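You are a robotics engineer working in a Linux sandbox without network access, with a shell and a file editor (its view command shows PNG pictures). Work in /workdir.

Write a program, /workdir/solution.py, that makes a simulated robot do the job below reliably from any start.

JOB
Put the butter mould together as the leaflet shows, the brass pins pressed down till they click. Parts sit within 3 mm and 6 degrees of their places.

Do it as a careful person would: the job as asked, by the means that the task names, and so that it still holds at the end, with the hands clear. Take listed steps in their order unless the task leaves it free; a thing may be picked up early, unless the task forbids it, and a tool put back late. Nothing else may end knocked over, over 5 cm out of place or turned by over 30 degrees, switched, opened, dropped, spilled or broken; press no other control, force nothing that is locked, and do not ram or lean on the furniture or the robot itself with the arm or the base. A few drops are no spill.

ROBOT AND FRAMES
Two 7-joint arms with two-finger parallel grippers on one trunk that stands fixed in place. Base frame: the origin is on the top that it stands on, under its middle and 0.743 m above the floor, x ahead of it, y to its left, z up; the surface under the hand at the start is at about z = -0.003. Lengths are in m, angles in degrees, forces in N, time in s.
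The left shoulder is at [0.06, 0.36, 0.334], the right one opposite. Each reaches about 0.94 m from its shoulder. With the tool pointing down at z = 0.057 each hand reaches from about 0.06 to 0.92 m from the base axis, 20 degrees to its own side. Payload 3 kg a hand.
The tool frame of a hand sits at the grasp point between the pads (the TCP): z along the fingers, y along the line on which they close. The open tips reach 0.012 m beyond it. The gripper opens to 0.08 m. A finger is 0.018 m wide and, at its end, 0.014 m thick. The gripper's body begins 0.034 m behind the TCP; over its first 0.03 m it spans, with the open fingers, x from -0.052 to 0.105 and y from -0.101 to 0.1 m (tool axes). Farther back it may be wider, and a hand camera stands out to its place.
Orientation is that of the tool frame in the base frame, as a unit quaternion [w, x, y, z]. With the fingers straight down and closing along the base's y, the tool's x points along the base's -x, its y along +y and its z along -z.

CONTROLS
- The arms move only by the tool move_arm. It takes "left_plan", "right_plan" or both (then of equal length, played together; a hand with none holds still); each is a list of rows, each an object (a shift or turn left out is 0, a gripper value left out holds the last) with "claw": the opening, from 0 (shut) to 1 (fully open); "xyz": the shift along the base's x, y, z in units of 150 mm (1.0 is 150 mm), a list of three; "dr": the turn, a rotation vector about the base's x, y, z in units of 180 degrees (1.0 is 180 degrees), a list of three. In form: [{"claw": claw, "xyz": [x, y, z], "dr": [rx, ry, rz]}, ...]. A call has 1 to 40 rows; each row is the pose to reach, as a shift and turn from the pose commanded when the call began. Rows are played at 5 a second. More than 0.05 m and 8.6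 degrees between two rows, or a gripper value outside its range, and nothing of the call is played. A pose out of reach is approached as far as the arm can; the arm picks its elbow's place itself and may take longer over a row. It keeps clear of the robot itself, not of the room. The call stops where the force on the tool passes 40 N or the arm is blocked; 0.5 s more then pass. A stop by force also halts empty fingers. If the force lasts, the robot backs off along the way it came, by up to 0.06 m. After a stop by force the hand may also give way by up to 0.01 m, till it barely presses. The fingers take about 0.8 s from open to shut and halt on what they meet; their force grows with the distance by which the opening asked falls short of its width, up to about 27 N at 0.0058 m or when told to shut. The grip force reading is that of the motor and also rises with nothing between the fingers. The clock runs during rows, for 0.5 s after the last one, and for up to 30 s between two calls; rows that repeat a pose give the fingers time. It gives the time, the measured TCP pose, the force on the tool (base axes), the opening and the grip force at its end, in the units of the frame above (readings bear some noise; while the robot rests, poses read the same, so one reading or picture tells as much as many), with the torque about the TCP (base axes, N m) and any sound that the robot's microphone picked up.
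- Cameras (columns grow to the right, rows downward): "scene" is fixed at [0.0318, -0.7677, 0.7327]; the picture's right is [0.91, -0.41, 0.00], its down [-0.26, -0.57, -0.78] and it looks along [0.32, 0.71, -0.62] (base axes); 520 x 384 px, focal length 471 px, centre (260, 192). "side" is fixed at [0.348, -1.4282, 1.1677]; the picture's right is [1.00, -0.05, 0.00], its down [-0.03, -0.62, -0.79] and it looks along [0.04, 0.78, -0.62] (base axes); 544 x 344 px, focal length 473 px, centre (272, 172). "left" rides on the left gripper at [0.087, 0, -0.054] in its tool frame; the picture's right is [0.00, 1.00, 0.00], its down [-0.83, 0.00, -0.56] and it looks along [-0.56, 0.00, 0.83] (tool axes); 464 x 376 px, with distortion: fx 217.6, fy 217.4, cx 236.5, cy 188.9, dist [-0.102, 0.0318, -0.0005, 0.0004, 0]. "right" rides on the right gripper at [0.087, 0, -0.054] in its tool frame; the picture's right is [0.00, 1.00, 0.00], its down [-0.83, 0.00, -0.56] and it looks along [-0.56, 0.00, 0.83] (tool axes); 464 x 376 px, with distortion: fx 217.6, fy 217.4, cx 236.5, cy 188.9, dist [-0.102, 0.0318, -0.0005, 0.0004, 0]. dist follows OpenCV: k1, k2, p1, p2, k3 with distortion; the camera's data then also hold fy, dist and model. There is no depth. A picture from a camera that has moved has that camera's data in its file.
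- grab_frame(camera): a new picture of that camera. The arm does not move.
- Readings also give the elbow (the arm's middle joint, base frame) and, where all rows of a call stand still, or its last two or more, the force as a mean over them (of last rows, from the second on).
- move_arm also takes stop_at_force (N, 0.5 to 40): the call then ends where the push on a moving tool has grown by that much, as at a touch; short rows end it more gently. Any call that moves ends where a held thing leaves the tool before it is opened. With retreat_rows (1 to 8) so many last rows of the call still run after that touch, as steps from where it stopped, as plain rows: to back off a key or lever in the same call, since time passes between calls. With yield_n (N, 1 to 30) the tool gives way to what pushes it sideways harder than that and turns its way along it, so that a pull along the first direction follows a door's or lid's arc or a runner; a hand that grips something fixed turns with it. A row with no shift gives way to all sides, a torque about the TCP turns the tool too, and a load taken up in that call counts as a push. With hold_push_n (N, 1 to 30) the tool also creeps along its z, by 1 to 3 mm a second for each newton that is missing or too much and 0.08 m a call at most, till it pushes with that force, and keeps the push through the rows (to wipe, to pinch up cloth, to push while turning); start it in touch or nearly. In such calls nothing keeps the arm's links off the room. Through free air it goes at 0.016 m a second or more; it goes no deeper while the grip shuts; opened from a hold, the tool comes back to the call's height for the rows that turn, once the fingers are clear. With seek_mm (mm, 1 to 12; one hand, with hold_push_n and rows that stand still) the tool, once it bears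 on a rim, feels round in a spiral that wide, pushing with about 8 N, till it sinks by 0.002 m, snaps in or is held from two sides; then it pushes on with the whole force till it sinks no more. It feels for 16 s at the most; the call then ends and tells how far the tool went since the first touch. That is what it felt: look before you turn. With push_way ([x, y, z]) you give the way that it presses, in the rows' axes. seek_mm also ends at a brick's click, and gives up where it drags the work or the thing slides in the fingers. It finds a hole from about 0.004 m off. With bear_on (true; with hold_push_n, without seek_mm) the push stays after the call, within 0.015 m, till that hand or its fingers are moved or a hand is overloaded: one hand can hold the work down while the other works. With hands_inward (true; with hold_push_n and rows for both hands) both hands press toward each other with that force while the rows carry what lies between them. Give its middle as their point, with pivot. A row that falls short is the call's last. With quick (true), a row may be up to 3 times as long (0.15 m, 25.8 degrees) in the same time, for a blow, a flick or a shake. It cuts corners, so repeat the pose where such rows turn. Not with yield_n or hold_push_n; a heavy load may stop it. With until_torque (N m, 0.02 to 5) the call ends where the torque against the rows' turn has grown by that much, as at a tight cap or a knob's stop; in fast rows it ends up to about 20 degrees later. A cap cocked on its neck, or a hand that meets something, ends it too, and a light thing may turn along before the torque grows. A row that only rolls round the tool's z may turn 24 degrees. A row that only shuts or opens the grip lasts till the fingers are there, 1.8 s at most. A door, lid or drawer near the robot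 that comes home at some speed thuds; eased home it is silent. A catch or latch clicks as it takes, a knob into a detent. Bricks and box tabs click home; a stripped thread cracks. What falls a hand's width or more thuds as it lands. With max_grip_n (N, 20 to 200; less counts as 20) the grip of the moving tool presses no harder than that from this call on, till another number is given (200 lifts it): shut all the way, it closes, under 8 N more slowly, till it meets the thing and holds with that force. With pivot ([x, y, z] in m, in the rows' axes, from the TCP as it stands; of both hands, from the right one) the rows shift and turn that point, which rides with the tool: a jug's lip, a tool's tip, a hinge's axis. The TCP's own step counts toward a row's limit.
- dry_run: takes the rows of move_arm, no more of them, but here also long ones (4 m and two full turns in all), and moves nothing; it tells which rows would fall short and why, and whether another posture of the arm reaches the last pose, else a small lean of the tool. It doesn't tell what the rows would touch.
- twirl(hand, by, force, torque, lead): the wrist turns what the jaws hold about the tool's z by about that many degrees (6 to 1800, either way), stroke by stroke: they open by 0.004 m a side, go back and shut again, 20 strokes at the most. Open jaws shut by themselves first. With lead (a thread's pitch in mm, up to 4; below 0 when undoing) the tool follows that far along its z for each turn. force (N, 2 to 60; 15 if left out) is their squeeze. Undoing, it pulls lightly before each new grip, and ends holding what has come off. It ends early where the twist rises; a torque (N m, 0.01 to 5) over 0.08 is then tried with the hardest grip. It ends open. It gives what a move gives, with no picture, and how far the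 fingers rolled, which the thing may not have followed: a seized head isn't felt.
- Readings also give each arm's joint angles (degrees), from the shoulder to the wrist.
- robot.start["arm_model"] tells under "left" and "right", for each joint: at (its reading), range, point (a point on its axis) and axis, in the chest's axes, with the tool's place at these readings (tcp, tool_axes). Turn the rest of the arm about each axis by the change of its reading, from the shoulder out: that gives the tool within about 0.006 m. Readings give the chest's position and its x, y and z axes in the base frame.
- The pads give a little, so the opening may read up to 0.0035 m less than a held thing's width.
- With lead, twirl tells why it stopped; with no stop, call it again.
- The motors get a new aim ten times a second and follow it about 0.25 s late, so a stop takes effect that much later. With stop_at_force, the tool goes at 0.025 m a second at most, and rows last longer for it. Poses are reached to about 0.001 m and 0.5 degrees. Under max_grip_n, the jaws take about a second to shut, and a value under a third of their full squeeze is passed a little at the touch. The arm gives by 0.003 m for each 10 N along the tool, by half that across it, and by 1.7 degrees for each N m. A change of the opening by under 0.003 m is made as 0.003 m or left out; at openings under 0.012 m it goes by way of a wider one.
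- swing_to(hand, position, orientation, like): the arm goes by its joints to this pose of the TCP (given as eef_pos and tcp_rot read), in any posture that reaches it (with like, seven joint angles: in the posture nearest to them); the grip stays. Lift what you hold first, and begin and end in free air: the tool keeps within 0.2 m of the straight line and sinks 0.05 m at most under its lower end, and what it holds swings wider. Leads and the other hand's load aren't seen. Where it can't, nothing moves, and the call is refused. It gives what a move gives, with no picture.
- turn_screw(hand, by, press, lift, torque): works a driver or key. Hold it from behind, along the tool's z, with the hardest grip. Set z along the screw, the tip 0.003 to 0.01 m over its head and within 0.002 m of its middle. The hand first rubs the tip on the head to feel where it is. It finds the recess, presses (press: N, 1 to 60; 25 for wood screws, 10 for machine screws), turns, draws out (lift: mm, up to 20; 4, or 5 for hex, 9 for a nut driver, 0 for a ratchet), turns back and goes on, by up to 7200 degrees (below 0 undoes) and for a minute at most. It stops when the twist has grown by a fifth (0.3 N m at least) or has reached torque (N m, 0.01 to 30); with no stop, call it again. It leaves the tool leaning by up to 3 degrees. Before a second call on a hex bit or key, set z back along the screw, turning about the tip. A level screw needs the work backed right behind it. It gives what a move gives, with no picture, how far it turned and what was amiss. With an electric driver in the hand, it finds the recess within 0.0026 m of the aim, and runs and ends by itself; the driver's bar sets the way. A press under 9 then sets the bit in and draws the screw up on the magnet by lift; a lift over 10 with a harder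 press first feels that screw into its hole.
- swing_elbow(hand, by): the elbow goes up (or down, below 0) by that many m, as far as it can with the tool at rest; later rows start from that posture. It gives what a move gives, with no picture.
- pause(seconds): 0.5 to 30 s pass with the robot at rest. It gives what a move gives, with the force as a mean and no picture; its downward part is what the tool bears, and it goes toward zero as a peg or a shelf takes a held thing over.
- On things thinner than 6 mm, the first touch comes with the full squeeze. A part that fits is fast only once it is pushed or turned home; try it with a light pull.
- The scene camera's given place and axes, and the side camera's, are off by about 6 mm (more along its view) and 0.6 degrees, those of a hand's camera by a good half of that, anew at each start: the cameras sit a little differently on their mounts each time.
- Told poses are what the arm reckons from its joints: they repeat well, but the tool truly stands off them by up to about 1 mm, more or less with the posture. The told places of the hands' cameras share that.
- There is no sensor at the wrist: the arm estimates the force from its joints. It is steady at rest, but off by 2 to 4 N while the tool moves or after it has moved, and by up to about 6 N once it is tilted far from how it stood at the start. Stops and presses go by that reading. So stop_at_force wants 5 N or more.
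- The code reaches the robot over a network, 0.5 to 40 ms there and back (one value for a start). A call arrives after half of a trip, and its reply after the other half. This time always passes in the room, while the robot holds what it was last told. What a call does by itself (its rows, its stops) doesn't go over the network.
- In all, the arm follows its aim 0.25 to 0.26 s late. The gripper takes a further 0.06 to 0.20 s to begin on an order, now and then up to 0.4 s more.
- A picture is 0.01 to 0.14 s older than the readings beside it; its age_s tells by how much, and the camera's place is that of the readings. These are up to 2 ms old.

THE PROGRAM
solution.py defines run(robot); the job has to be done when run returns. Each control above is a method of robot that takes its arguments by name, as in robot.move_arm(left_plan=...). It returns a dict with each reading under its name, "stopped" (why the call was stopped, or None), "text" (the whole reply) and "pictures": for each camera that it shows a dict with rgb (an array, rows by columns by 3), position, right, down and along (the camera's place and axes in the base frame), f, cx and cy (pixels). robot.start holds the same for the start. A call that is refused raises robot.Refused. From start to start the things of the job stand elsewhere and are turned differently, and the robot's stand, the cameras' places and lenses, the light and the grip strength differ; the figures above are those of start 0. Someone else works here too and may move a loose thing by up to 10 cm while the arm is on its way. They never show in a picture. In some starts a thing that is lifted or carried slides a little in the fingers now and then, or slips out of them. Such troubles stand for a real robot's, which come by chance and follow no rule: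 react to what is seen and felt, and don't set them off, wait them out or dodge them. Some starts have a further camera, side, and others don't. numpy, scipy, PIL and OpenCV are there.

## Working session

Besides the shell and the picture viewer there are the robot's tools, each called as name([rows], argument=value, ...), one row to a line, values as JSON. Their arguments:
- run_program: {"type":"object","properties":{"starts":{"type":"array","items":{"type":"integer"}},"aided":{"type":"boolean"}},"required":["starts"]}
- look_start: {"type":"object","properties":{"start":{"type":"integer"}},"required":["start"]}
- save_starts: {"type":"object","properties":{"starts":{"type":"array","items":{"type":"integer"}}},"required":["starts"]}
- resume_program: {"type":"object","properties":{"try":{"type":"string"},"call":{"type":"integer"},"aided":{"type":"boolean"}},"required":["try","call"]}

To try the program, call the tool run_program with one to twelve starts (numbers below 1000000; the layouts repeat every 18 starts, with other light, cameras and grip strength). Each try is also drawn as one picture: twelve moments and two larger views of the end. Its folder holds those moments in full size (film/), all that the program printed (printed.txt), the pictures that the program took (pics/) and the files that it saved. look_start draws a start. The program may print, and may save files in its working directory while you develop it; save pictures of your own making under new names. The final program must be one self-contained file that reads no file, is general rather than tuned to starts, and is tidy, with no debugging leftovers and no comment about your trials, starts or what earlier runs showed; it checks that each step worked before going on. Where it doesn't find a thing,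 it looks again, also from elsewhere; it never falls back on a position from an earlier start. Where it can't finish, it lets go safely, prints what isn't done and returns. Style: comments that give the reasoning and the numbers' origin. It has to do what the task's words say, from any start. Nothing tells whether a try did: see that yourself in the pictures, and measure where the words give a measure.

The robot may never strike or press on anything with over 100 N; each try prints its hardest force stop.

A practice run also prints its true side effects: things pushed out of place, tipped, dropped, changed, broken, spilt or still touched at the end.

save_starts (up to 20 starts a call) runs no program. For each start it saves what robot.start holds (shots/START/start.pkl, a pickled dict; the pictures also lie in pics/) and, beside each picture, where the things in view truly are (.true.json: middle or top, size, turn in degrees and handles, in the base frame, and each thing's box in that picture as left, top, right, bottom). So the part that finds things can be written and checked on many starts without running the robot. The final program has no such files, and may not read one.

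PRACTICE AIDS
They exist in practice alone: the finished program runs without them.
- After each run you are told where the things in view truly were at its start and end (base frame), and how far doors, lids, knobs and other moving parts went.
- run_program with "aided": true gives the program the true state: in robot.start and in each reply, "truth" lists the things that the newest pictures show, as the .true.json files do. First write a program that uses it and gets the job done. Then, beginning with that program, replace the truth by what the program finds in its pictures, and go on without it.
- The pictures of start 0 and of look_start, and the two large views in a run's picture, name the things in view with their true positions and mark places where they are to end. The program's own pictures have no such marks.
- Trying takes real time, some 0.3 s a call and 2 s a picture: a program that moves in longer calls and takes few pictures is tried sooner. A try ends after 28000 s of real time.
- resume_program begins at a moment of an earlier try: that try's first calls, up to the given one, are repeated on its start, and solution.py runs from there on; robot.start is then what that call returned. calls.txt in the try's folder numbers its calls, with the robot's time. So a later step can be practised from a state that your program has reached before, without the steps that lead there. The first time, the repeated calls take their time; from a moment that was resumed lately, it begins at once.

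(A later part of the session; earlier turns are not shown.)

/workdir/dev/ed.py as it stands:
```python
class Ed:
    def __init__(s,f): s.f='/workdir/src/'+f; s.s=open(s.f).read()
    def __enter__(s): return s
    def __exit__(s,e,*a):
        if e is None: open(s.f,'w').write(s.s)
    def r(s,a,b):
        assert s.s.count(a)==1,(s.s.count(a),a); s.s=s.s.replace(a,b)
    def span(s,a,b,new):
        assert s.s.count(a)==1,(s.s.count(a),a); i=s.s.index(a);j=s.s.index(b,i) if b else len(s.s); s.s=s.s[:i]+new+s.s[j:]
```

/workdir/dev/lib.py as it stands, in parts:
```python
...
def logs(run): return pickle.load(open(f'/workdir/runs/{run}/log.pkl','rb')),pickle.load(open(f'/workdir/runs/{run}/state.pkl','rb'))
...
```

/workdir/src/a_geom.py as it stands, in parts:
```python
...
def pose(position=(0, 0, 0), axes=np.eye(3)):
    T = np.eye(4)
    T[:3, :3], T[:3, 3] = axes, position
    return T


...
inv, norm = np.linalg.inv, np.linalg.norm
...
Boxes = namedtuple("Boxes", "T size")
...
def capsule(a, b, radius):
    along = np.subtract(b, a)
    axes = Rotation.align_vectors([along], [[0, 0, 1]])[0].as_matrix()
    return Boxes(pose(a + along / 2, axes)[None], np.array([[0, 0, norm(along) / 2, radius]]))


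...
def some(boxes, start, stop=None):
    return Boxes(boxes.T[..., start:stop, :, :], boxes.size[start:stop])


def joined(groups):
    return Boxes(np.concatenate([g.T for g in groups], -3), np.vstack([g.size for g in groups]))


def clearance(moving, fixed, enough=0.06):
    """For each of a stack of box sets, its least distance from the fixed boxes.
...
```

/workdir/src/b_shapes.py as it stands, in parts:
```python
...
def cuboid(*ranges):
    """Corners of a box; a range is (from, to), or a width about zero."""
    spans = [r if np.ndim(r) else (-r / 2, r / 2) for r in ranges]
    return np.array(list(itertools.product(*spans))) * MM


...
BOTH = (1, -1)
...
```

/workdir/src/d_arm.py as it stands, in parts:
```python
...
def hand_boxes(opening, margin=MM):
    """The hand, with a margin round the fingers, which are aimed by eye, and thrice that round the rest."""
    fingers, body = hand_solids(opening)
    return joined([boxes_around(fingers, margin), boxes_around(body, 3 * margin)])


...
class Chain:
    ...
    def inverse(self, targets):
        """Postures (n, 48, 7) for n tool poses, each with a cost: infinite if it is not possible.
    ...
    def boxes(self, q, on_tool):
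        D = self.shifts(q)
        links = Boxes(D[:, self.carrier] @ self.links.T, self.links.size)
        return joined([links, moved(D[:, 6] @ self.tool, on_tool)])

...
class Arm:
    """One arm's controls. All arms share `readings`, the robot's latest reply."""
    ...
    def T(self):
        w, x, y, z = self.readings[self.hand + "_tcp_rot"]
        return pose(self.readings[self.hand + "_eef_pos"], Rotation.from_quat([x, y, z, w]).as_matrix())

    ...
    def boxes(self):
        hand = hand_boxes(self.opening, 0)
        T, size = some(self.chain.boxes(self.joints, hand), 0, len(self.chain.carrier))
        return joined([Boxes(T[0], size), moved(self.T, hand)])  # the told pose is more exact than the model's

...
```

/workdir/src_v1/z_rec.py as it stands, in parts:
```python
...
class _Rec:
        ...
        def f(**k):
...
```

```bash
cd /workdir/dev && cat > e7.py <<'EOF'
from ed import Ed
with Ed('d_arm.py') as e:
    e.r('''            cuboid((-95, -30), 46, (-150, -103)),  # the wrist's handle
''','')
    e.r('''                 (0, capsule(p[0] - (0, 0, 0.14), p[0] - 0.075 * left, 0.055)),
                 (1, capsule(p[1], p[2], 0.06)),
                 (1, capsule(p[1] + 0.075 * left, (p[1] + p[2]) / 2, 0.055)),''','''                 *[(0, capsule(p[0] - (0, 0, 0.14), p[0] + 0.07 * s * a[1], 0.055)) for s in BOTH],
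                 (1, capsule(p[1], p[2], 0.06)),''')
    e.r("flange, left = self.tool[:3, 2], a[1] * np.sign(np.cross(a[1], p[4] - p[1])[2] * -1)","flange = self.tool[:3, 2]")
    e.r("some(self.links, 0, 3)","some(self.links, 0, 4)")
EOF
python e7.py; cat > g5.py <<'EOF'
from lib import *
import re,glob
for run in sorted(os.path.basename(p) for p in glob.glob('../runs/'+sys.argv[1]+'*')):
    try:L,S=logs(run)
    except: continue
    rd=dict(L[0][2]);seen=set()
    for i,(n,k,o) in enumerate(L):
        t=o.get('text','');m=re.search(r'(row \d+: |out of reach)[^\n]*',t)
        if m or 'refused' in o:
            h=k.get('hand') or ('left' if 'left_plan' in k else 'right');A={x:Arm(None,x,rd) for x in('left','right')};a=A.pop(h);b,=A.values()
            if 'like' in k:q=np.radians(k['like'])
            else:
                r=k[h+'_plan'][-1];T=pose(a.T[:3,3]+np.array(r['xyz'])*.15,Rotation.from_rotvec(np.array(r['dr'])*np.pi).as_matrix()@a.T[:3,:3]);qq,c=a.chain.inverse(T[None]);q=qq[0,np.nan_to_num(norm(qq[0]-a.joints,axis=1),nan=9).argmin()]
            key=tuple(np.degrees(q).round(-1))
            if key not in seen:
                seen.add(key);B=a.chain.boxes(q,hand_boxes(a.opening,0));f=lambda col:min((round(clearance(some(B,k,k+1),some(col,j,j+1),1.)[0]*1000),k,j) for k in range(7,len(B.size)) for j in range(len(col.size)))
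                print(run,i,n[:4],h[0],np.degrees(a.joints).round().astype(int),'>',np.degrees(q).round().astype(int),'oth',f(b.boxes),'feet',f(joined([a.chain.foot,b.chain.foot])),'own',f(some(Boxes(B.T[0],B.size),0,5)),m and m[0][:75])
        rd.update(o)
EOF
python g5.py 01
```

```text
011_start1 179 move r [ 26  43  58 102 -27  63  71] > [ 31  47  49 104 -28  55  71] oth (26, 16, 0) feet (29, 15, 1) own (361, 7, 4) out of reach, approached as far as the arm can: row 5 (row 5: the arm would
011_start1 184 move r [ 29  48  52 104 -31  56  72] > [ 34  51  45 103 -30  51  71] oth (26, 16, 0) feet (17, 15, 1) own (362, 7, 4) out of reach, approached as far as the arm can: row 1 (row 1: the arm would
011_start3 114 swin l [ 51 -28 -57 161 117 -18  41] > [ -1 -22  -9 146  19  72  48] oth (554, 7, 7) feet (290, 15, 0) own (201, 15, 1) None
011_start3 116 swin l [ 52 -34 -58 160 119 -24  38] > [  56  -47  -24  171   -9   30 -202] oth (355, 15, 1) feet (281, 7, 0) own (95, 7, 1) None
011_start6 185 move l [  69   27    8  129  -15   -2 -173] > [  68   17   11  130   -2    6 -184] oth (-6, 19, 1) feet (82, 9, 1) own (319, 7, 1) out of reach, approached as far as the arm can: row 4 (row 4: the arm would
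011_start6 258 swin l [  22  -26   23  159   16   60 -172] > [ 77  13   4 124   0  29  -3] oth (-12, 17, 1) feet (98, 12, 1) own (336, 7, 4) None
011_start6 339 swin l [  53   17    2  121   -1   42 -106] > [ 73  19   1 111   0  50  80] oth (-6, 7, 4) feet (135, 18, 1) own (361, 7, 4) None
013_start16 121 swin l [-96 -18  -3 106  -1  92   1] > [-60 -11   0 118   0  73   0] oth (397, 18, 19) feet (466, 18, 0) own (350, 18, 1) None
013_start16 122 swin l [-96 -18  -3 106  -1  92   1] > [-40 -11   0 118   0  73   0] oth (337, 18, 19) feet (466, 18, 0) own (350, 18, 1) None
013_start16 124 swin l [-80 -11   0 118   0  73   0] > [-10  -2   0 104   0  78   0] oth (294, 18, 8) feet (524, 18, 0) own (365, 7, 4) None
013_start16 125 swin l [-80 -11   0 118   0  73   0] > [  0  -2   0 104   0  78   0] oth (261, 18, 8) feet (524, 18, 0) own (365, 7, 4) None
013_start16 126 swin l [-80 -11   0 118   0  73   0] > [-20  -2   0 104   0  78   0] oth (329, 7, 8) feet (523, 18, 0) own (365, 7, 4) None
013_start16 127 swin l [-80 -11   0 118   0  73   0] > [-10 -18   0 106   0  92   0] oth (248, 18, 8) feet (533, 18, 0) own (347, 18, 4) None
013_start16 128 swin l [-80 -11   0 118   0  73   0] > [-20 -11   0 118   0  73   0] oth (274, 7, 8) feet (467, 18, 0) own (349, 18, 1) None
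013_start16 129 swin l [-80 -11   0 118   0  73   0] > [  0 -11   0 118   0  73   0] oth (212, 18, 8) feet (468, 18, 0) own (349, 18, 1) None
013_start16 130 swin l [-80 -11   0 118   0  73   0] > [-40 -31   0 112   0  99   0] oth (295, 18, 8) feet (513, 18, 0) own (308, 18, 4) None
013_start16 131 swin l [-80 -11   0 118   0  73   0] > [-39 -11  -1 118   0  73  90] oth (331, 15, 19) feet (461, 15, 0) own (350, 15, 1) None
013_start16 132 swin l [-80 -11   0 118   0  73   0] > [-40 -11   0 118   0  73 -90] oth (331, 15, 19) feet (461, 15, 0) own (350, 7, 4) None
013_start16 133 swin l [-80 -11   0 118   0  73   0] > [-20 -31   0 112   0  99   0] oth (242, 18, 8) feet (514, 18, 0) own (308, 18, 4) None
013_start16 134 swin l [-80 -11   0 118   0  73   0] > [-60 -31   0 112   0  99   0] oth (345, 18, 8) feet (513, 18, 0) own (308, 18, 4) None
013_start16 135 swin l [-80 -11   0 118   0  73   0] > [-21 -11   1 118   0  73 -90] oth (272, 7, 8) feet (462, 15, 0) own (350, 7, 4) None
013_start16 136 swin l [-80 -11   0 118   0  73   0] > [-20 -11   0 118   0  73  90] oth (273, 7, 8) feet (462, 15, 0) own (350, 7, 4) None
013_start16 137 swin l [-80 -11   0 118   0  73   0] > [-59 -11  -1 118   0  73  90] oth (393, 15, 19) feet (461, 15, 0) own (350, 15, 1) None
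013_start16 138 swin l [-80 -11   0 118   0  73   0] > [-60 -11   0 118   0  73 -90] oth (393, 15, 19) feet (461, 15, 0) own (350, 7, 4) None
013_start16 139 swin l [-80 -11   0 118   0  73   0] > [ -1 -11   1 118   0  73 -90] oth (210, 16, 8) feet (462, 15, 0) own (350, 7, 4) None
013_start16 140 swin l [-80 -11   0 118   0  73   0] > [  0 -31   0 112   0  99   0] oth (191, 12, 8) feet (514, 18, 0) own (308, 18, 4) None
013_start16 141 swin l [-80 -11   0 118   0  73   0] > [  0 -11   0 118   0  73  90] oth (210, 16, 8) feet (463, 15, 0) own (350, 7, 4) None
013_start25 110 swin r [-102   -2   -8  104    0   78    0] > [-30  -2   0 104   0  78   0] oth (283, 18, 8) feet (523, 18, 0) own (365, 7, 4) None
013_start25 142 swin r [-102   -2   -8  104    0   78    0] > [-40  -2   0 104   0  78   0] oth (327, 18, 8) feet (523, 18, 0) own (365, 7, 4) None
013_start25 174 swin r [-102   -2   -8  104    0   78    0] > [-60 -11   0 118   0  73   0] oth (362, 18, 8) feet (465, 18, 0) own (350, 7, 4) None
013_start25 206 swin r [-102   -2   -8  104    0   78    0] > [-40 -11   0 118   0  73   0] oth (278, 18, 8) feet (465, 18, 0) own (349, 18, 1) None
013_start25 252 swin r [-102   -2   -8  104    0   78    0] > [-80 -11   0 118   0  73   0] oth (427, 18, 8) feet (465, 18, 0) own (350, 7, 4) None
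013_start25 285 swin r [-96 -11  -4 118  -1  73   0] > [-20  -2   0 104   0  78   0] oth (257, 18, 8) feet (523, 18, 0) own (365, 7, 4) None
013_start25 318 swin r [-99  -2 -11 104   0  78   0] > [-70  -2   0 104   0  78   0] oth (416, 7, 8) feet (522, 18, 0) own (365, 7, 4) None
013_start25 319 swin r [-99  -2 -11 104   0  78   0] > [-70 -18   0 106   0  92   0] oth (372, 18, 8) feet (531, 18, 0) own (347, 18, 4) None
013_start25 320 swin r [-99  -2 -11 104   0  78   0] > [-80  -2   0 104   0  78   0] oth (452, 7, 8) feet (522, 18, 0) own (365, 7, 4) None
013_start25 321 swin r [-99  -2 -11 104   0  78   0] > [-80 -22   0  75   0 127   0] oth (419, 9, 8) feet (631, 9, 0) own (295, 18, 4) None
013_start25 322 swin r [-99  -2 -11 104   0  78   0] > [-80 -18   0 106   0  92   0] oth (404, 18, 8) feet (531, 18, 0) own (347, 18, 4) None
013_start25 323 swin r [-99  -2 -11 104   0  78   0] > [-70 -22   0  75   0 127   0] oth (393, 9, 8) feet (631, 9, 0) own (295, 18, 4) None
013_start6 404 dry_ l [ 80  17   1 113  -1  50 -62] > [ 85  29  -3 116   1  35 -63] oth (35, 8, 1) feet (35, 17, 1) own (354, 7, 4) row 8: the arm would meet the robot's body; short by 0.007 m and 0.0 degree
013_start6 425 dry_ l [  77   12    4  125    0   29 -183] > [  79   27    2  125   -1   14 -181] oth (33, 16, 0) feet (30, 15, 1) own (334, 7, 4) row 9: the arm would meet the robot's body; short by 0.009 m and 0.0 degree
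013_start8 589 dry_ l [  67   27    7   98   -1   63 -162] > [  69   38    5   99   -1   52 -162] oth (41, 15, 0) feet (33, 15, 1) own (365, 7, 4) row 7: the arm would meet the robot's body; short by 0.004 m and 0.0 degree
013_start8 593 dry_ l [ 85  18 -10 116   1  37  18] > [ 83  31  -8 117   2  24  18] oth (42, 15, 0) feet (33, 15, 1) own (353, 7, 4) row 8: the arm would meet the robot's body; short by 0.006 m and 0.0 degree
013_start8 632 dry_ l [66 29  8 95  0 69 18] > [66 40  8 95 -1 60 17] oth (42, 15, 0) feet (33, 15, 1) own (365, 7, 4) row 7: the arm would meet the robot's body; short by 0.005 m and 0.0 degree
013_start8 637 dry_ l [  92   18  -17  120    0   28 -161] > [  88   32  -13  119    5   16 -163] oth (41, 16, 0) feet (32, 15, 1) own (348, 7, 4) row 8: the arm would meet the robot's body; short by 0.009 m and 0.0 degree
```

```bash
cd /workdir && wc -l src/*.py && cat build.sh && cat src/a_geom.py src/b_shapes.py
```

```text
  140 src/a_geom.py
  164 src/b_shapes.py
  339 src/c_vision.py
  294 src/d_arm.py
  540 src/e_job.py
   41 src/x_collect.py
   19 src/x_guard.py
   50 src/z_rec.py
 1587 total
#!/bin/bash
# build.sh dev [extra python] | final
cd /workdir/src
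if [ "$1" = final ]; then cat a_geom.py b_shapes.py c_vision.py d_arm.py e_job.py | grep -v '#DEV$' > ../solution.py
else (cat a_geom.py b_shapes.py c_vision.py d_arm.py e_job.py z_rec.py; echo "SURVEY_ONLY=False"; echo "$2") > ../solution.py; fi
python -m py_compile ../solution.py && wc -l ../solution.py
"""Put the butter mould together in the leaflet's order.

Print block, two grooved sides (grooves inward), two end pieces, two yokes, two
brass pins (pressed till they click), presser.

The hand cameras survey the table; things are found by colour and shape and then
measured by fitting their models' edges, which also calibrates the cameras' mounts
and gives the table's height. For each part a planner picks the arm and the grasp.
The part is measured again just before it is gripped, once more in the fingers
together with the mould, and a last time in its seat.

Poses are 4x4 matrices in the base frame. Lengths are in m unless marked mm.
"""
import itertools
from collections import namedtuple
from contextlib import suppress
from functools import cache

import cv2
import numpy as np
from scipy.sparse.csgraph import dijkstra
from scipy.spatial import ConvexHull
from scipy.spatial.transform import Rotation

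MM = 0.001


class Setback(Exception):
    """A step did not work; the job looks again and plans anew."""


# ---------------------------------------------------------------------------
# Poses and boxes
# ---------------------------------------------------------------------------

def pose(position=(0, 0, 0), axes=np.eye(3)):
    T = np.eye(4)
    T[:3, :3], T[:3, 3] = axes, position
    return T


def turn(axis, degrees):
    return pose(axes=Rotation.from_euler(axis, degrees, degrees=True).as_matrix())


def place_mm(x, y, z, yaw=0):
    return pose(np.array([x, y, z]) * MM) @ turn("z", yaw)


def raised(T, height):
    return pose((0, 0, height)) @ T


def apply(T, points):
    return np.asarray(points) @ T[:3, :3].T + T[:3, 3]


def from_vector(v):
    """Pose from a shift and a rotation vector (radians)."""
    return pose(v[:3], Rotation.from_rotvec(v[3:]).as_matrix())


def to_vector(T):
    return np.r_[T[:3, 3], Rotation.from_matrix(T[:3, :3]).as_rotvec()]


def differs(A, B, distance, degrees):
    gap = to_vector(inv(A) @ B)
    return norm(gap[:3]) > distance or norm(gap[3:]) > np.radians(degrees)


inv, norm = np.linalg.inv, np.linalg.norm
DOWN = turn("y", 180)  # fingers straight down, closing along y

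# Boxes with rounded corners: their poses (..., n, 4, 4) and, for each, three half
# extents and a radius. With extents of zero they also serve as capsules.
Boxes = namedtuple("Boxes", "T size")


def boxes_around(solids, radius=0.0):
    low = np.array([s.min(0) for s in solids])
    high = np.array([s.max(0) for s in solids])
    return Boxes(np.array([pose(c) for c in (low + high) / 2]),
                 np.c_[(high - low) / 2, np.full(len(solids), radius)])


def capsule(a, b, radius):
    along = np.subtract(b, a)
    axes = Rotation.align_vectors([along], [[0, 0, 1]])[0].as_matrix()
    return Boxes(pose(a + along / 2, axes)[None], np.array([[0, 0, norm(along) / 2, radius]]))


def moved(T, boxes):
    """The boxes carried along by one pose, or by each of a stack of poses."""
    return Boxes(T[..., None, :, :] @ boxes.T, boxes.size)


def grown(boxes, margin):
    return Boxes(boxes.T, boxes.size + (0, 0, 0, margin))


def some(boxes, start, stop=None):
    return Boxes(boxes.T[..., start:stop, :, :], boxes.size[start:stop])


def joined(groups):
    return Boxes(np.concatenate([g.T for g in groups], -3), np.vstack([g.size for g in groups]))


def clearance(moving, fixed, enough=0.06):
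    """For each of a stack of box sets, its least distance from the fixed boxes.

    The gap along any direction is a lower bound of the distance. Tried are the 15
    separating axes and the line between the boxes' (nearly) closest points.
    """
    def nearest(T, half, point):
        local = np.einsum("...ji,...j->...i", T[..., :3, :3], point - T[..., :3, 3])
        local = np.clip(local, -half, half)
        return np.einsum("...ij,...j->...i", T[..., :3, :3], local) + T[..., :3, 3]

    centres = moving.T[:, :, None, :3, 3]
    rough = norm(nearest(fixed.T, fixed.size[:, :3], centres) - centres, axis=-1)
    rough -= (norm(moving.size[:, :3], axis=1) + moving.size[:, 3])[:, None] + fixed.size[:, 3]
    k, i, j = np.nonzero(rough < enough)
    A, a, B, b = moving.T[k, i], moving.size[i], fixed.T[j], fixed.size[j]
    on_a = A[:, :3, 3]
    for _ in range(3):
        on_b = nearest(B, b[:, :3], on_a)
        on_a = nearest(A, a[:, :3], on_b)
    u, v = A[:, :3, :3].transpose(0, 2, 1), B[:, :3, :3].transpose(0, 2, 1)
    crossed = np.cross(u[:, :, None], v[:, None]).reshape(-1, 9, 3)
    axes = np.concatenate([u, v, crossed, (on_b - on_a)[:, None]], 1) + 1e-9
    axes /= norm(axes, axis=2, keepdims=True)
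    gaps = (abs(axes @ (B - A)[:, :3, 3:]) - abs(axes @ A[:, :3, :3]) @ a[:, :3, None]
            - abs(axes @ B[:, :3, :3]) @ b[:, :3, None])
    least = np.full(len(moving.T), enough)
    np.minimum.at(least, k, gaps.max((1, 2), initial=-1) - a[:, 3] - b[:, 3])
    return least


# ---------------------------------------------------------------------------
# The things. Their measured sizes are in mm, the origin is the middle of the foot.
# ---------------------------------------------------------------------------

def cuboid(*ranges):
    """Corners of a box; a range is (from, to), or a width about zero."""
    spans = [r if np.ndim(r) else (-r / 2, r / 2) for r in ranges]
    return np.array(list(itertools.product(*spans))) * MM


def rectangle(length, width, z, x=0, y=0):
    corners = ((1, 1), (-1, 1), (-1, -1), (1, -1))
    return np.array([(x + i * length / 2, y + j * width / 2, z) for i, j in corners]) * MM


def circle(radius, z, x=0, y=0):
    a = np.radians(np.arange(0, 360, 22.5))
    return np.c_[x + radius * np.cos(a), y + radius * np.sin(a), z + 0 * a] * MM


def slab(length, width, foot, top, foot_chamfer=0, top_chamfer=0):
    levels = ((foot, foot_chamfer), (foot + foot_chamfer, 0), (top - top_chamfer, 0), (top, top_chamfer))
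    return np.vstack([rectangle(length - 2 * c, width - 2 * c, z) for z, c in levels])


def turned(*profile):
    """A round solid from (radius, height) pairs."""
    return np.vstack([circle(r, z) for r, z in profile])


class Shape:
    """Convex solids, and the outlines of holes in their top (marks)."""

    def __init__(self, name, colour, solids, marks=(), grip=None, is_round=False):
        self.name, self.colour, self.solids = name, colour, solids
        self.grip, self.is_round = grip, is_round  # the box that fingers take; round about z?
        self.boxes = boxes_around(solids)
        self.corners = np.vstack(solids)
        self.planes, edges = [], []
        hulls = [ConvexHull(points) for points in solids]
        for index, hull in enumerate(hulls):
            self.planes.append(np.unique(hull.equations.round(6), axis=0))
            for face, neighbours in enumerate(hull.neighbors):
                for k, other in enumerate(neighbours):
                    normals = hull.equations[[face, other], :3]
                    if other > face and normals[0] @ normals[1] < 0.9999:
                        edges.append((hull.points[np.delete(hull.simplices[face], k)], normals, index))
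        for mark in marks:
            edges += [(mark[[k - 1, k]], [(0, 0, 1)] * 2, -1) for k in range(len(mark))]
        self.ends, self.normals, self.owner = (np.array(column) for column in zip(*edges))
        self.middle = np.average(self.boxes.T[:, :3, 3], axis=0, weights=[h.volume for h in hulls])
        self.radius = norm(self.corners - self.middle, axis=1).max()

    def outside(self, points):
        """How far the points lie outside (below zero: inside)."""
        return np.min([(points @ p[:, :3].T + p[:, 3]).max(1) for p in self.planes], 0)

    def hides(self, eye, points, owner=None):
        """Which points the solids hide from the eye (or touch), other than each point's own solid."""
        hidden = np.zeros(len(points), bool)
        sight = points - eye
        if (norm(np.cross(sight, self.middle - eye), axis=1) < self.radius * norm(sight, axis=1)).any():
            for index, planes in enumerate(self.planes):
                a, b = (p @ planes[:, :3].T + planes[:, 3] - 0.3 * MM for p in (points, eye))
                crossing = a / (a - b + 1e-12)
                enters, leaves = np.where(a > 0, crossing, 0).max(1), np.where(b > 0, crossing, 1).min(1)
                hidden |= (enters <= leaves) & ~((a > 0) & (b > 0)).any(1) & (owner != index)
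        return hidden

    def outline(self, eye, step):
        """Points `step` radians apart on the edges that show: silhouette, sharp folds, marks.

        Returns them with their edges' directions and outward normals.
        """
        start, along = self.ends[:, 0], self.ends[:, 1] - self.ends[:, 0]
        sight = eye - self.ends.mean(1)
        distance = norm(sight, axis=1)
        facing = np.einsum("ijk,ik->ij", self.normals, sight) / distance[:, None]
        sharp = ((self.normals[:, 0] * self.normals[:, 1]).sum(1) < 0.3) | (self.owner < 0)
        shows = (facing.prod(1) < 0) | (sharp & (facing > 0.12).all(1))
        angle = np.r_[0, np.cumsum(shows * norm(np.cross(along, sight), axis=1) / distance ** 2)]
        at = np.arange(step / 2, angle[-1], step)
        edge = np.searchsorted(angle, at) - 1
        points = start[edge] + along[edge] * ((at - angle[edge]) / np.diff(angle)[edge])[:, None]
        lifted = points + np.outer(self.owner[edge] < 0, (0, 0, 0.5 * MM))
        seen = ~self.hides(eye, lifted, self.owner[edge])
        return points[seen], along[edge[seen]], self.normals[edge[seen]].sum(1)


def side_solids():
    """A 176 x 14 x 64 board less two grooves, 11 wide and 5 deep, in its +y face."""
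    board = slab(176, 14, 0, 64, 1.2, 1.2)
    cuts = [((-88, -7), (88, 2)), ((-88, 2), (-66, 7)), ((-55, 2), (55, 7)), ((66, 2), (88, 7))]
    return [np.clip(board, np.r_[low, 0] * MM, np.r_[high, 64] * MM) for low, high in cuts]


BOTH = (1, -1)
TABLE = np.array([0.83, 1.37])  # depth and length, in m
BASE = Shape("base", "yellow", [cuboid(210, 116, (0, 22))],
             [rectangle(93.2, 37.2, 22)] + [rectangle(177.4, 15.2, 22, y=33 * s) for s in BOTH]
             + [circle(4.6, 22, x=78 * s) for s in BOTH])
BLOCK = Shape("print block", "red", [slab(107.6, 49.9, 5.5, 21.5, 0.3, 0.9), slab(92, 36, 0, 5.5, 1.3)],
              [circle(6.1, 21.5, x=7.7 * s) * (1, 1.2, 1) for s in BOTH],  # the carving's two ovals
              grip=cuboid(107.6, 49.9, (5.5, 21.5)))
SIDE = Shape("grooved side", "yellow", side_solids(), grip=cuboid(176, 14, (0, 64)))
END = Shape("end piece", "yellow", [slab(10, 60.8, 0, 56, 2, 2)], grip=cuboid(10, 60.8, (0, 56)))
YOKE = Shape("yoke", "red",
             [cuboid(18, 104, (20, 36))]
             + [np.vstack([cuboid(18, (40.6 * s, 52 * s), (5.7, 20)), cuboid(18, (43.4 * s, 52 * s), (0, 0))])
                for s in BOTH],
             [circle(4.6, 36)], grip=cuboid(18, 104, (20, 36)))
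PIN = Shape("brass pin", "yellow",
            [turned((2.4, 0), (3.9, 3.7), (3.9, 86.4)), turned((9, 86.4), (9.9, 88.3), (9.9, 102.3), (6, 105.6))],
            grip=cuboid(20, 20, (86, 105.6)), is_round=True)
PRESSER = Shape("presser", "yellow",
                [slab(107, 49.3, 0, 11.6, 1.7, 0.7), turned((9, 11.6), (9, 50)),
                 turned((9, 50), (15, 58), (15, 75), (10.7, 78.5), (2, 80))],
                grip=cuboid(30, 30, (50, 80)), is_round=True)
LONG_DRAINER = Shape("long drainer", "yellow", [cuboid(116, 200, (0, 20))])
SHORT_DRAINER = Shape("short drainer", "yellow", [cuboid(104, 170, (0, 30))])
# The leaflet is a board that leans back by 30 degrees on its stand; its x points away from the reader.
LEANING = place_mm(-96, 0, 3) @ turn("y", 30)
LEAFLET = Shape("leaflet", "light", [apply(LEANING, cuboid((0, 4), 420, (0, 302)))])
LEAFLET.boxes = moved(LEANING, boxes_around([cuboid((0, 150), 420, (0, 302))], 3 * MM))

# Where the drainers' slots hold their parts.
RACKS = {
    LONG_DRAINER: [(SIDE, place_mm(33 * s, 0, 8, 90)) for s in BOTH],
    SHORT_DRAINER: [(END, place_mm(28 * s, -40, 16)) for s in BOTH] + [(PIN, place_mm(28 * s, 50, 6)) for s in BOTH],
}

# The leaflet's steps: each kind of part with its seats on the base. The sides sink
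# 8 mm into their slots, the yokes' bars rest on them, the pins' heads on the yokes.
STEPS = [
    (BLOCK, [place_mm(0, 0, 16.5)]),
    (SIDE, [place_mm(0, -33, 14), place_mm(0, 33, 14, 180)]),
    (END, [place_mm(60.5 * s, 0, 22) for s in BOTH]),
    (YOKE, [place_mm(78 * s, 0, 58) for s in BOTH]),
    (PIN, [place_mm(78 * s, 0, 8) for s in BOTH]),
    (PRESSER, [place_mm(0, 0, 38)]),
]


def equal_turns(shape):
    """The turns about its own z that leave a part looking and fitting the same."""
    step = {SIDE: 360, LONG_DRAINER: 360, SHORT_DRAINER: 360, LEAFLET: 360, PIN: 30}.get(shape, 180)
    return [turn("z", a) for a in range(0, 360, step)]


@cache
def resting_poses(shape):
    """The distinct ways a part can rest on a level top at the origin, upright first."""
    hull = ConvexHull(shape.corners)
    found = []
    for plane in sorted(np.unique(hull.equations.round(5), axis=0), key=lambda plane: plane[2]):
        T = pose(axes=Rotation.align_vectors([(0, 0, -1)], [plane[:3]])[0].as_matrix()) @ pose(-shape.middle)
        height = -apply(T, shape.corners)[:, 2].min()
        plumb = apply(inv(T), circle(50, -1000) * height)  # under its middle, when tipped by 3 degrees any way
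        stands = (plumb @ hull.equations[:, :3].T + hull.equations[:, 3]).max() < 0.02 * MM
        if stands and all(norm(apply(E, T[2, :3]) - old[2, :3]) > 0.3 for old in found for E in equal_turns(shape)):
            found.append(raised(T, height))
    return found
```

```bash
cd /workdir && cat src/c_vision.py
```

```text
# ---------------------------------------------------------------------------
# Seeing
# ---------------------------------------------------------------------------

def play(shift_mm, turn_degrees):
    """How far a pose may be off (one sigma) along and about the x, y and z of what carries it."""
    return np.r_[np.broadcast_to(shift_mm, 3) * MM, np.radians(np.broadcast_to(turn_degrees, 3))]


LYING = play((30, 30, 0.5), (0.15, 0.15, 20))  # free on the table; the rest is the arm's own error
SLOTTED = play(1.5, 1.5)
HELD = play((3, 0.3, 3), (0.4, 4, 0.4))  # the pads centre a part, but it may slide and pivot between them
HELD_ROUND = play((3, 0.3, 3), 4)
SEEN, SURE = 0.45, 0.75  # values of Scene.match: a right pose gives 0.55 to 0.95


class Frame:
    """A pose that pictures can correct: its `rest` pose on the parent, and an offset from that."""

    def __init__(self, parent, rest, freedom):
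        self.put(parent, rest, freedom)

    def put(self, parent, rest, freedom):
        self.parent, self.rest, self.freedom, self.offset = parent, rest, freedom, np.zeros(6)

    def hand_to(self, parent, freedom):
        self.put(parent, inv(parent.T) @ self.T, freedom)

    @property
    def carrier(self):
        return self.parent.T if self.parent else pose()

    @property
    def local(self):
        return pose(self.rest[:3, 3]) @ from_vector(self.offset) @ pose(axes=self.rest[:3, :3])

    @property
    def T(self):
        return self.carrier @ self.local

    def rides_on(self, other):
        return self is other or (isinstance(self.parent, Frame) and self.parent.rides_on(other))


class Thing(Frame):
    def __init__(self, shape, parent, rest, freedom):
        super().__init__(parent, rest, freedom)
        self.shape, self.home = shape, rest

    @property
    def boxes(self):
        return moved(self.T, self.shape.boxes)

    @property
    def middle(self):
        return apply(self.T, self.shape.middle)


def sample(image, pixels, how=cv2.INTER_LINEAR):
    return cv2.remap(image, pixels.astype(np.float32), None, how)


Edges = namedtuple("Edges", "points slopes misses weights colours")


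class View(Frame):
    """A hand camera's picture. Its own offset is the error of the arm's told pose."""

    def __init__(self, picture, mount, robot_boxes):
        axes = Rotation.from_matrix(np.c_[picture["right"], picture["down"], picture["along"]]).as_matrix()
        super().__init__(None, pose(picture["position"], axes), play(0.4, 0.09))
        self.mount, self.lens = mount, np.array(picture["dist"], float)
        self.focal, self.centre = np.array([picture["f"], picture["fy"]]), np.array([picture["cx"], picture["cy"]])
        self.image = cv2.GaussianBlur(picture["rgb"].astype(np.float32), (0, 0), 0.6)
        height, width = self.image.shape[:2]
        coarse = (np.dstack(np.meshgrid(np.arange(1, width, 2), np.arange(1, height, 2))) - self.centre) / self.focal
        flat = cv2.undistortPoints(coarse.reshape(-1, 1, 2), np.eye(3), self.lens)[:, 0]
        self.rays = np.vstack([flat.T, np.ones(len(flat))]).astype(np.float32)
        self.free_depth = np.pad(self.depth_of(robot_boxes)[4:-4, 4:-4], 4)

        # Colours are taken relative to the table's grey: the darker of the nearly neutral pixels.
        logs = np.log(cv2.GaussianBlur(self.image, (0, 0), 0.8) + 10)
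        neutral = logs[self.free_depth > 8]
        warmth = neutral[:, 0] - neutral[:, 2]
        neutral = neutral[warmth < np.percentile(warmth, 5) + 0.2]
        grey = np.median(neutral[neutral[:, 1] <= np.percentile(neutral[:, 1], 60)], 0)
        red, green, blue = cv2.split(logs - grey)
        warmth = red - blue  # table within 0.08, walls and leaflet 0.1, drainers 0.25, wood and brass more
        wood = np.clip((warmth - 0.11) / 0.1, 0, 1)
        reddish = np.clip(((red - green) / np.maximum(warmth, 0.01) - 0.33) / 0.08, 0, 1)  # pale 0.32, red 0.42
        # For each colour, from 1 where a pixel has it to 0 where it shows the table.
        self.evidence = {"yellow": wood * (1 - 0.25 * reddish), "red": wood * (0.6 + 0.4 * reddish),
                         "light": np.clip((warmth + 0.12 * green - 0.08) / 0.06, 0, 1)}

    @property
    def T(self):
        return self.rest @ from_vector(self.mount.offset + self.offset)

    def project(self, points):
        """Pixel indices and depths. The told centre counts from a pixel's corner, hence the half."""
        x, y, depth = np.moveaxis(apply(inv(self.T), points), -1, 0)
        x, y = (np.where(depth > 0.01, np.clip(c / np.maximum(depth, 0.01), -3, 3), 3) for c in (x, y))
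        k1, k2, p1, p2, k3 = self.lens
        r = x * x + y * y
        gain = 1 + r * (k1 + r * (k2 + r * k3)) + 2 * (p1 * y + p2 * x)
        return np.stack([x * gain + p2 * r, y * gain + p1 * r], -1) * self.focal + self.centre - 0.5, depth

    def depth_of(self, boxes):
        """The depth at which each pixel's ray meets one of the boxes; 9 m where it meets none."""
        depth = np.full(self.rays.shape[1], 9, np.float32)
        for T, size in zip((inv(boxes.T) @ self.T).astype(np.float32), boxes.size.astype(np.float32)):
            slowness = 1 / (T[:3, :3] @ self.rays + 1e-12)
            middle, half = -T[:3, 3:] * slowness, (size[:3, None] + size[3]) * abs(slowness)
            enters, leaves = (middle - half).max(0), (middle + half).min(0)
            depth = np.where((0 < enters) & (enters < leaves), np.minimum(depth, enters), depth)
        return depth.reshape(len(self.image) // 2, -1).repeat(2, 0).repeat(2, 1)

    def behind(self, points, things):
        """Which points the things hide."""
        hidden, eye = np.zeros(len(points), bool), self.T[:3, 3]
        for thing in things:
            back = inv(thing.T)
            hidden |= thing.shape.hides(apply(back, eye), apply(back, points))
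        return hidden

    def edges(self, thing, things, reach):
        """Look for the thing's edges within `reach` pixels of where its model puts them.

        For each model point: how many pixels outward the edge lies (miss), how clear it is
        (weight), by how many pixels a shift of the point would move it (slope), and whether
        the colours on its two sides are the expected ones.
        """
        T, eye = thing.T, self.T[:3, 3]
        points, along, outward = thing.shape.outline(apply(inv(T), eye), 3 / self.focal[0])
        points = apply(T, points)
        pixels, depth = self.project(points)
        column, row = np.clip(pixels + 0.5, 0, np.array(self.free_depth.shape[::-1]) - 1).astype(int).T
        seen = depth.clip(MM) < self.free_depth[row, column]
        if seen.any():
            nearer = points + (eye - points) * 2 * MM / depth[:, None]  # an edge that rests on something shows
            seen &= ~self.behind(nearer, [other for other in things if other is not thing])
        if not seen.any():
            return Edges(points[seen], points[seen], *np.zeros((3, 0)))
        points, pixels = points[seen], pixels[seen]
        motion = (self.project(points[:, None] + 1e-5 * np.eye(3))[0] - pixels[:, None]) / 1e-5
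        tangent = np.einsum("nij,ni->nj", motion, along[seen] @ T[:3, :3].T)
        tangent /= norm(tangent, axis=1, keepdims=True)
        normal = tangent[:, ::-1] * (1, -1)
        normal *= np.where(np.einsum("nij,ni,nj->n", motion, outward[seen] @ T[:3, :3].T, normal) < 0, -1, 1)[:, None]
        slopes = np.einsum("nij,nj->ni", motion, normal)

        def across(steps, aside=0):
            return (pixels + aside * tangent)[:, None] + steps[:, None] * normal[:, None]

        steps = np.arange(-reach - 1, reach + 1.1, 0.5)
        profile = sum(sample(self.image, across(steps, k), cv2.INTER_CUBIC) for k in (-1, 0, 1)) / 3
        change, steps = norm(profile[:, 2:] - profile[:, :-2], axis=2), steps[2:-2]
        peaks = (change[:, 1:-1] >= change[:, :-2]) & (change[:, 1:-1] > change[:, 2:])
        # Colour bleeds by about 2 pixels, so the outside is judged at 3.5: wood or table?
        beside = points + 3.5 * slopes / (slopes ** 2).sum(1, keepdims=True)
        backed = self.behind(eye + 9 * (beside - eye), [other for other in things if other.shape is not LEAFLET])
        inside, outside = (sample(self.evidence[thing.shape.colour], across(steps + k)) for k in (-1, 3.5))
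        colours = inside * (1 - abs(np.minimum(2 * outside, 1) - backed[:, None]))
        best = (peaks * change[:, 1:-1] * (0.1 + colours) * np.exp(-(steps / reach) ** 2)).argmax(1)
        rows = np.arange(len(points))
        before, peak, after = (change[rows, best + k] for k in range(3))
        misses = steps[best] + np.clip((before - after) / np.minimum(before - 2 * peak + after, -1e-6), -1, 1) / 4
        weights = np.clip((peak - 4) / 15, 0, 1) * peaks[rows, best]  # grain alone makes about 4 levels a pixel
        return Edges(points, slopes, misses, weights, colours[rows, best])

    def layer(self, image, points):
        return sample(image, self.project(points)[0])


class Scene:
    """The table, the things found on it so far, and the ways to measure them."""

    def __init__(self):
        self.table = Frame(None, pose(), play((0.001, 0.001, 10), (0.02, 0.02, 0.001)))
        self.things = []

    def group(self, thing):
        """The thing with all that sits on it."""
        return [other for other in self.things if other.rides_on(thing)]

    def adjust(self, views, free, reaches=(8, 5, 3, 2, 2)):
        """Move the free frames till the models' edges lie on the pictures' (robust least squares)."""
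        moving = [thing for thing in self.things if any(thing.rides_on(frame) for frame in free)]
        stiffness = np.concatenate([frame.freedom for frame in free]) ** -2
        # What lies loose has no place to be drawn back to; there the stiffness only damps the steps.
        anchor = stiffness * np.concatenate([frame.freedom < play(20, 15) for frame in free])
        for reach in reaches:
            rows = []
            for view, thing in itertools.product(views, moving):
                edges = view.edges(thing, self.things, reach)
                effect = np.zeros((len(edges.points), len(stiffness)))
                for k, frame in enumerate(free):
                    sign = thing.rides_on(frame) - (frame in (view, view.mount))
                    if sign:
                        T = pose(frame.T[:3, 3], frame.carrier[:3, :3]) if sign > 0 else view.T
                        moments = np.cross(edges.points - T[:3, 3], edges.slopes)
                        effect[:, 6 * k:6 * k + 6] = sign * np.c_[edges.slopes @ T[:3, :3], moments @ T[:3, :3]]
                rows.append((effect, edges.misses, edges.weights * (0.2 + 0.8 * edges.colours)))
            effect, misses, weights = (np.concatenate(column) for column in zip(*rows))
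            offsets, step = np.concatenate([frame.offset for frame in free]), np.zeros(len(stiffness))
            for tolerance in reach / np.array([1, 2, 4, 5]):  # what stays far off is some other edge
                weighted = effect.T * weights / (1 + ((misses - effect @ step) / tolerance) ** 2)
                step = np.linalg.solve(weighted @ effect + np.diag(stiffness), weighted @ misses - anchor * offsets)
            for frame, offset in zip(free, (offsets + step).reshape(-1, 6)):
                frame.offset = offset

    def match(self, things, views):
        """How well the pictures bear the models out (0 to 1), and on how many edge points.

        It is the share of points that have an edge within a pixel, between the right colours.
        """
        found = [view.edges(thing, self.things, 2) for view, thing in itertools.product(views, things)]
        good = np.concatenate([(abs(e.misses) < 1) * np.minimum(3 * e.weights, 1) * e.colours for e in found])
        return good.sum() / (len(good) + 5), len(good)

    def floor(self, centre, cells, cell):
        """A square grid on the table's plane, along its edges."""
        line = np.arange(-cells, cells + 1) * cell
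        x, y, _ = apply(inv(self.table.T), centre)
        return apply(self.table.T, np.dstack(np.meshgrid(line + x, line + y, 0, indexing="ij")))

    def find_table(self, views):
        """Lay the table's rectangle over its colour, in a map of 1 cm cells round the robot."""
        floor = apply(pose((0, 0, self.table.T[2, 3])), np.dstack(np.mgrid[-150:151, -150:151, :1]) * 0.01)
        dark = np.zeros(floor.shape[:2], np.float32)
        for view in views:  # things can hide the table but not feign it, so seeing it counts double
            dark += view.layer((2 - 3 * view.evidence["light"]) * (view.free_depth > 8), floor)
        dark, best = dark.clip(-1, 1), []
        for yaw in np.arange(-90, 90, 0.5):
            turned_map = cv2.warpAffine(dark, cv2.getRotationMatrix2D((150, 150), -yaw, 1), dark.shape)
            fill = cv2.blur(turned_map, np.round(TABLE[::-1] / 0.01).astype(int))[150:]  # the robot is on its near half
            i, j = np.unravel_index(fill.argmax(), fill.shape)
            best.append((fill.max(), turn("z", yaw) @ pose((i * 0.01, j * 0.01 - 1.5, 0))))
        fill, self.table.rest = max(best, key=lambda entry: entry[0])
        self.dark = dark  #DEV
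        return fill

    def template(self, thing, cell):
        """Points on top of the group (weights adding up to 1) and in a ring round it (to -1).

        Rows are x, y from the thing, height over the table, weight.
        """
        origin = self.table.T @ pose((*thing.rest[:2, 3], 0))
        group = [(member.shape, inv(origin) @ member.T) for member in self.group(thing)]
        corners, rim = np.vstack([apply(T, shape.corners) for shape, T in group]), np.array([4.5, 4.5, 0]) * cell
        grid = np.stack(np.meshgrid(*map(np.arange, corners.min(0) - rim, corners.max(0) + rim, [cell] * 3)), -1)
        gaps = [shape.outside(apply(inv(T), grid.reshape(-1, 3))) for shape, T in group]
        solid = np.min(gaps, 0).reshape(grid.shape[:3]) < cell / 4
        top, covered = (solid * grid[..., 2]).max(2), solid.any(2).astype(np.uint8)
        ring = cv2.dilate(covered, np.ones((7, 7))) > cv2.dilate(covered, np.ones((3, 3)))
        rows = []
        for where, height, weight, count in ((covered > 0, top, 1, 120), (ring, 0 * top, -0.5, 70),
                                             (ring, cv2.dilate(top, np.ones((7, 7))), -0.5, 70)):
            points = np.c_[grid[where][:, 0, :2], height[where]]
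            points = points[np.random.default_rng(len(rows)).permutation(len(points))[:count]]
            rows.append(np.c_[points, np.full(len(points), weight / len(points))])
        return np.vstack(rows)

    def unexplained(self, view, known):
        """Mask of the pixels that look onto the table and show neither the robot nor a known thing."""
        top = Boxes(self.table.T[None], np.array([[*(TABLE / 2 - 0.02), MM, 0]]))
        mask = (view.free_depth > 8) & (view.depth_of(top) < 8)
        for thing in known:
            mask &= view.depth_of(grown(thing.boxes, 3 * MM)) > 8
        return mask.astype(np.float32)

    def candidates(self, thing, views, centre, radius, count):
        """Rest poses, level shifts and turns of its own, at which its colour fills its template best."""
        cell = 0.015 if thing.shape is LEAFLET else 0.005
        template = self.template(thing, cell)
        pad, half = int(norm(template[:, :2], axis=1).max() / cell) + 2, int(radius / cell)
        floor = self.floor(centre, half + pad, cell)
        masks = [self.unexplained(view, [t for t in self.things if not t.rides_on(thing)]) for view in views]
        images = [np.dstack([(2 * view.evidence[thing.shape.colour] - 1) * mask, mask])
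                  for view, mask in zip(views, masks)]
        levels, layers = np.round(template[:, 2] / (2 * cell)), {}
        for level in set(levels):
            total = sum(view.layer(image, floor + (0, 0, 2 * cell * level)) for view, image in zip(views, images))
            layers[level] = total[..., 0] / (total[..., 1] + 0.3)
        # Of turns that look the same, the smallest is taken. The leaflet faces the table's front.
        twofold = thing.T[2, 2] > 0.9 and len(equal_turns(thing.shape)) > 1
        widest = 30 if thing.shape is LEAFLET else 90 if twofold else 180
        yaws = np.arange(-widest, widest, min(widest / 10, 6))
        scores = np.zeros((len(yaws), 2 * half + 1, 2 * half + 1), np.float32)
        for score, yaw in zip(scores, yaws):
            cells = np.round(apply(turn("z", yaw), template[:, :3])[:, :2] / cell).astype(int) + pad
            for (i, j), level, weight in zip(cells, levels, template[:, 3].tolist()):
                score += weight * layers[level][i:i + len(score), j:j + len(score)]
        found = []
        for _ in range(count):
            k, i, j = np.unravel_index(scores.argmax(), scores.shape)
            x, y, _ = apply(inv(self.table.T), floor[i + pad, j + pad])
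            found.append(pose((x, y, thing.rest[2, 3]), (turn("z", yaws[k]) @ thing.rest)[:3, :3]))
            scores[np.arange(k - 4, k + 5) % len(yaws), max(i - 6, 0):i + 7, max(j - 6, 0):j + 7] = -9
        return found

    def overlaps(self, thing):
        others = [other.boxes for other in self.things if not other.rides_on(thing)]
        return bool(others) and clearance(moved(thing.T[None], thing.shape.boxes), joined(others))[0] < -8 * MM

    def best_of(self, thing, starts, views, reaches):
        """Fit from each (rest, offset) in the picture that shows most of it, and keep the best match."""
        results = []
        for thing.rest, thing.offset in starts:
            view = max(views, key=lambda v: self.match([thing], [v])[1])
            self.adjust([view], [thing], reaches)
            match = self.match(self.group(thing), [view])[0] * (thing.parent is not self.table or not self.overlaps(thing))
            results.append((match, thing.rest, thing.offset))
        match, thing.rest, thing.offset = max(results, key=lambda result: result[0])
        self.results = results  #DEV
        return match

    def find(self, thing, views, centre, radius):
        """Put a thing that lies on the table where it matches best within the radius; returns that match."""
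        thing.offset = np.zeros(6)
        starts = [(rest, thing.offset) for rest in self.candidates(thing, views, centre, radius, 8)]
        return self.best_of(thing, starts, views, (10, 7, 5, 3, 2))

    def track(self, thing, view):
        """Measure a thing on the table anew, searching the 10 cm it may have been moved. Is it there?"""
        before, centre = (thing.rest, thing.offset), thing.middle
        match = self.best_of(thing, [before], [view], (10, 7, 5, 3, 2))
        if match < SURE or norm(thing.middle - centre) > 4 * MM:
            fitted = (thing.rest, thing.offset)
            if self.find(thing, [view], centre, 0.14) < match + 0.05:
                thing.rest, thing.offset = fitted
        match, count = self.match(self.group(thing), [view])
        note('track', thing, match, count)  #DEV
        if match < SEEN or count < 30:
            thing.rest, thing.offset = before
            return False
        return True
```

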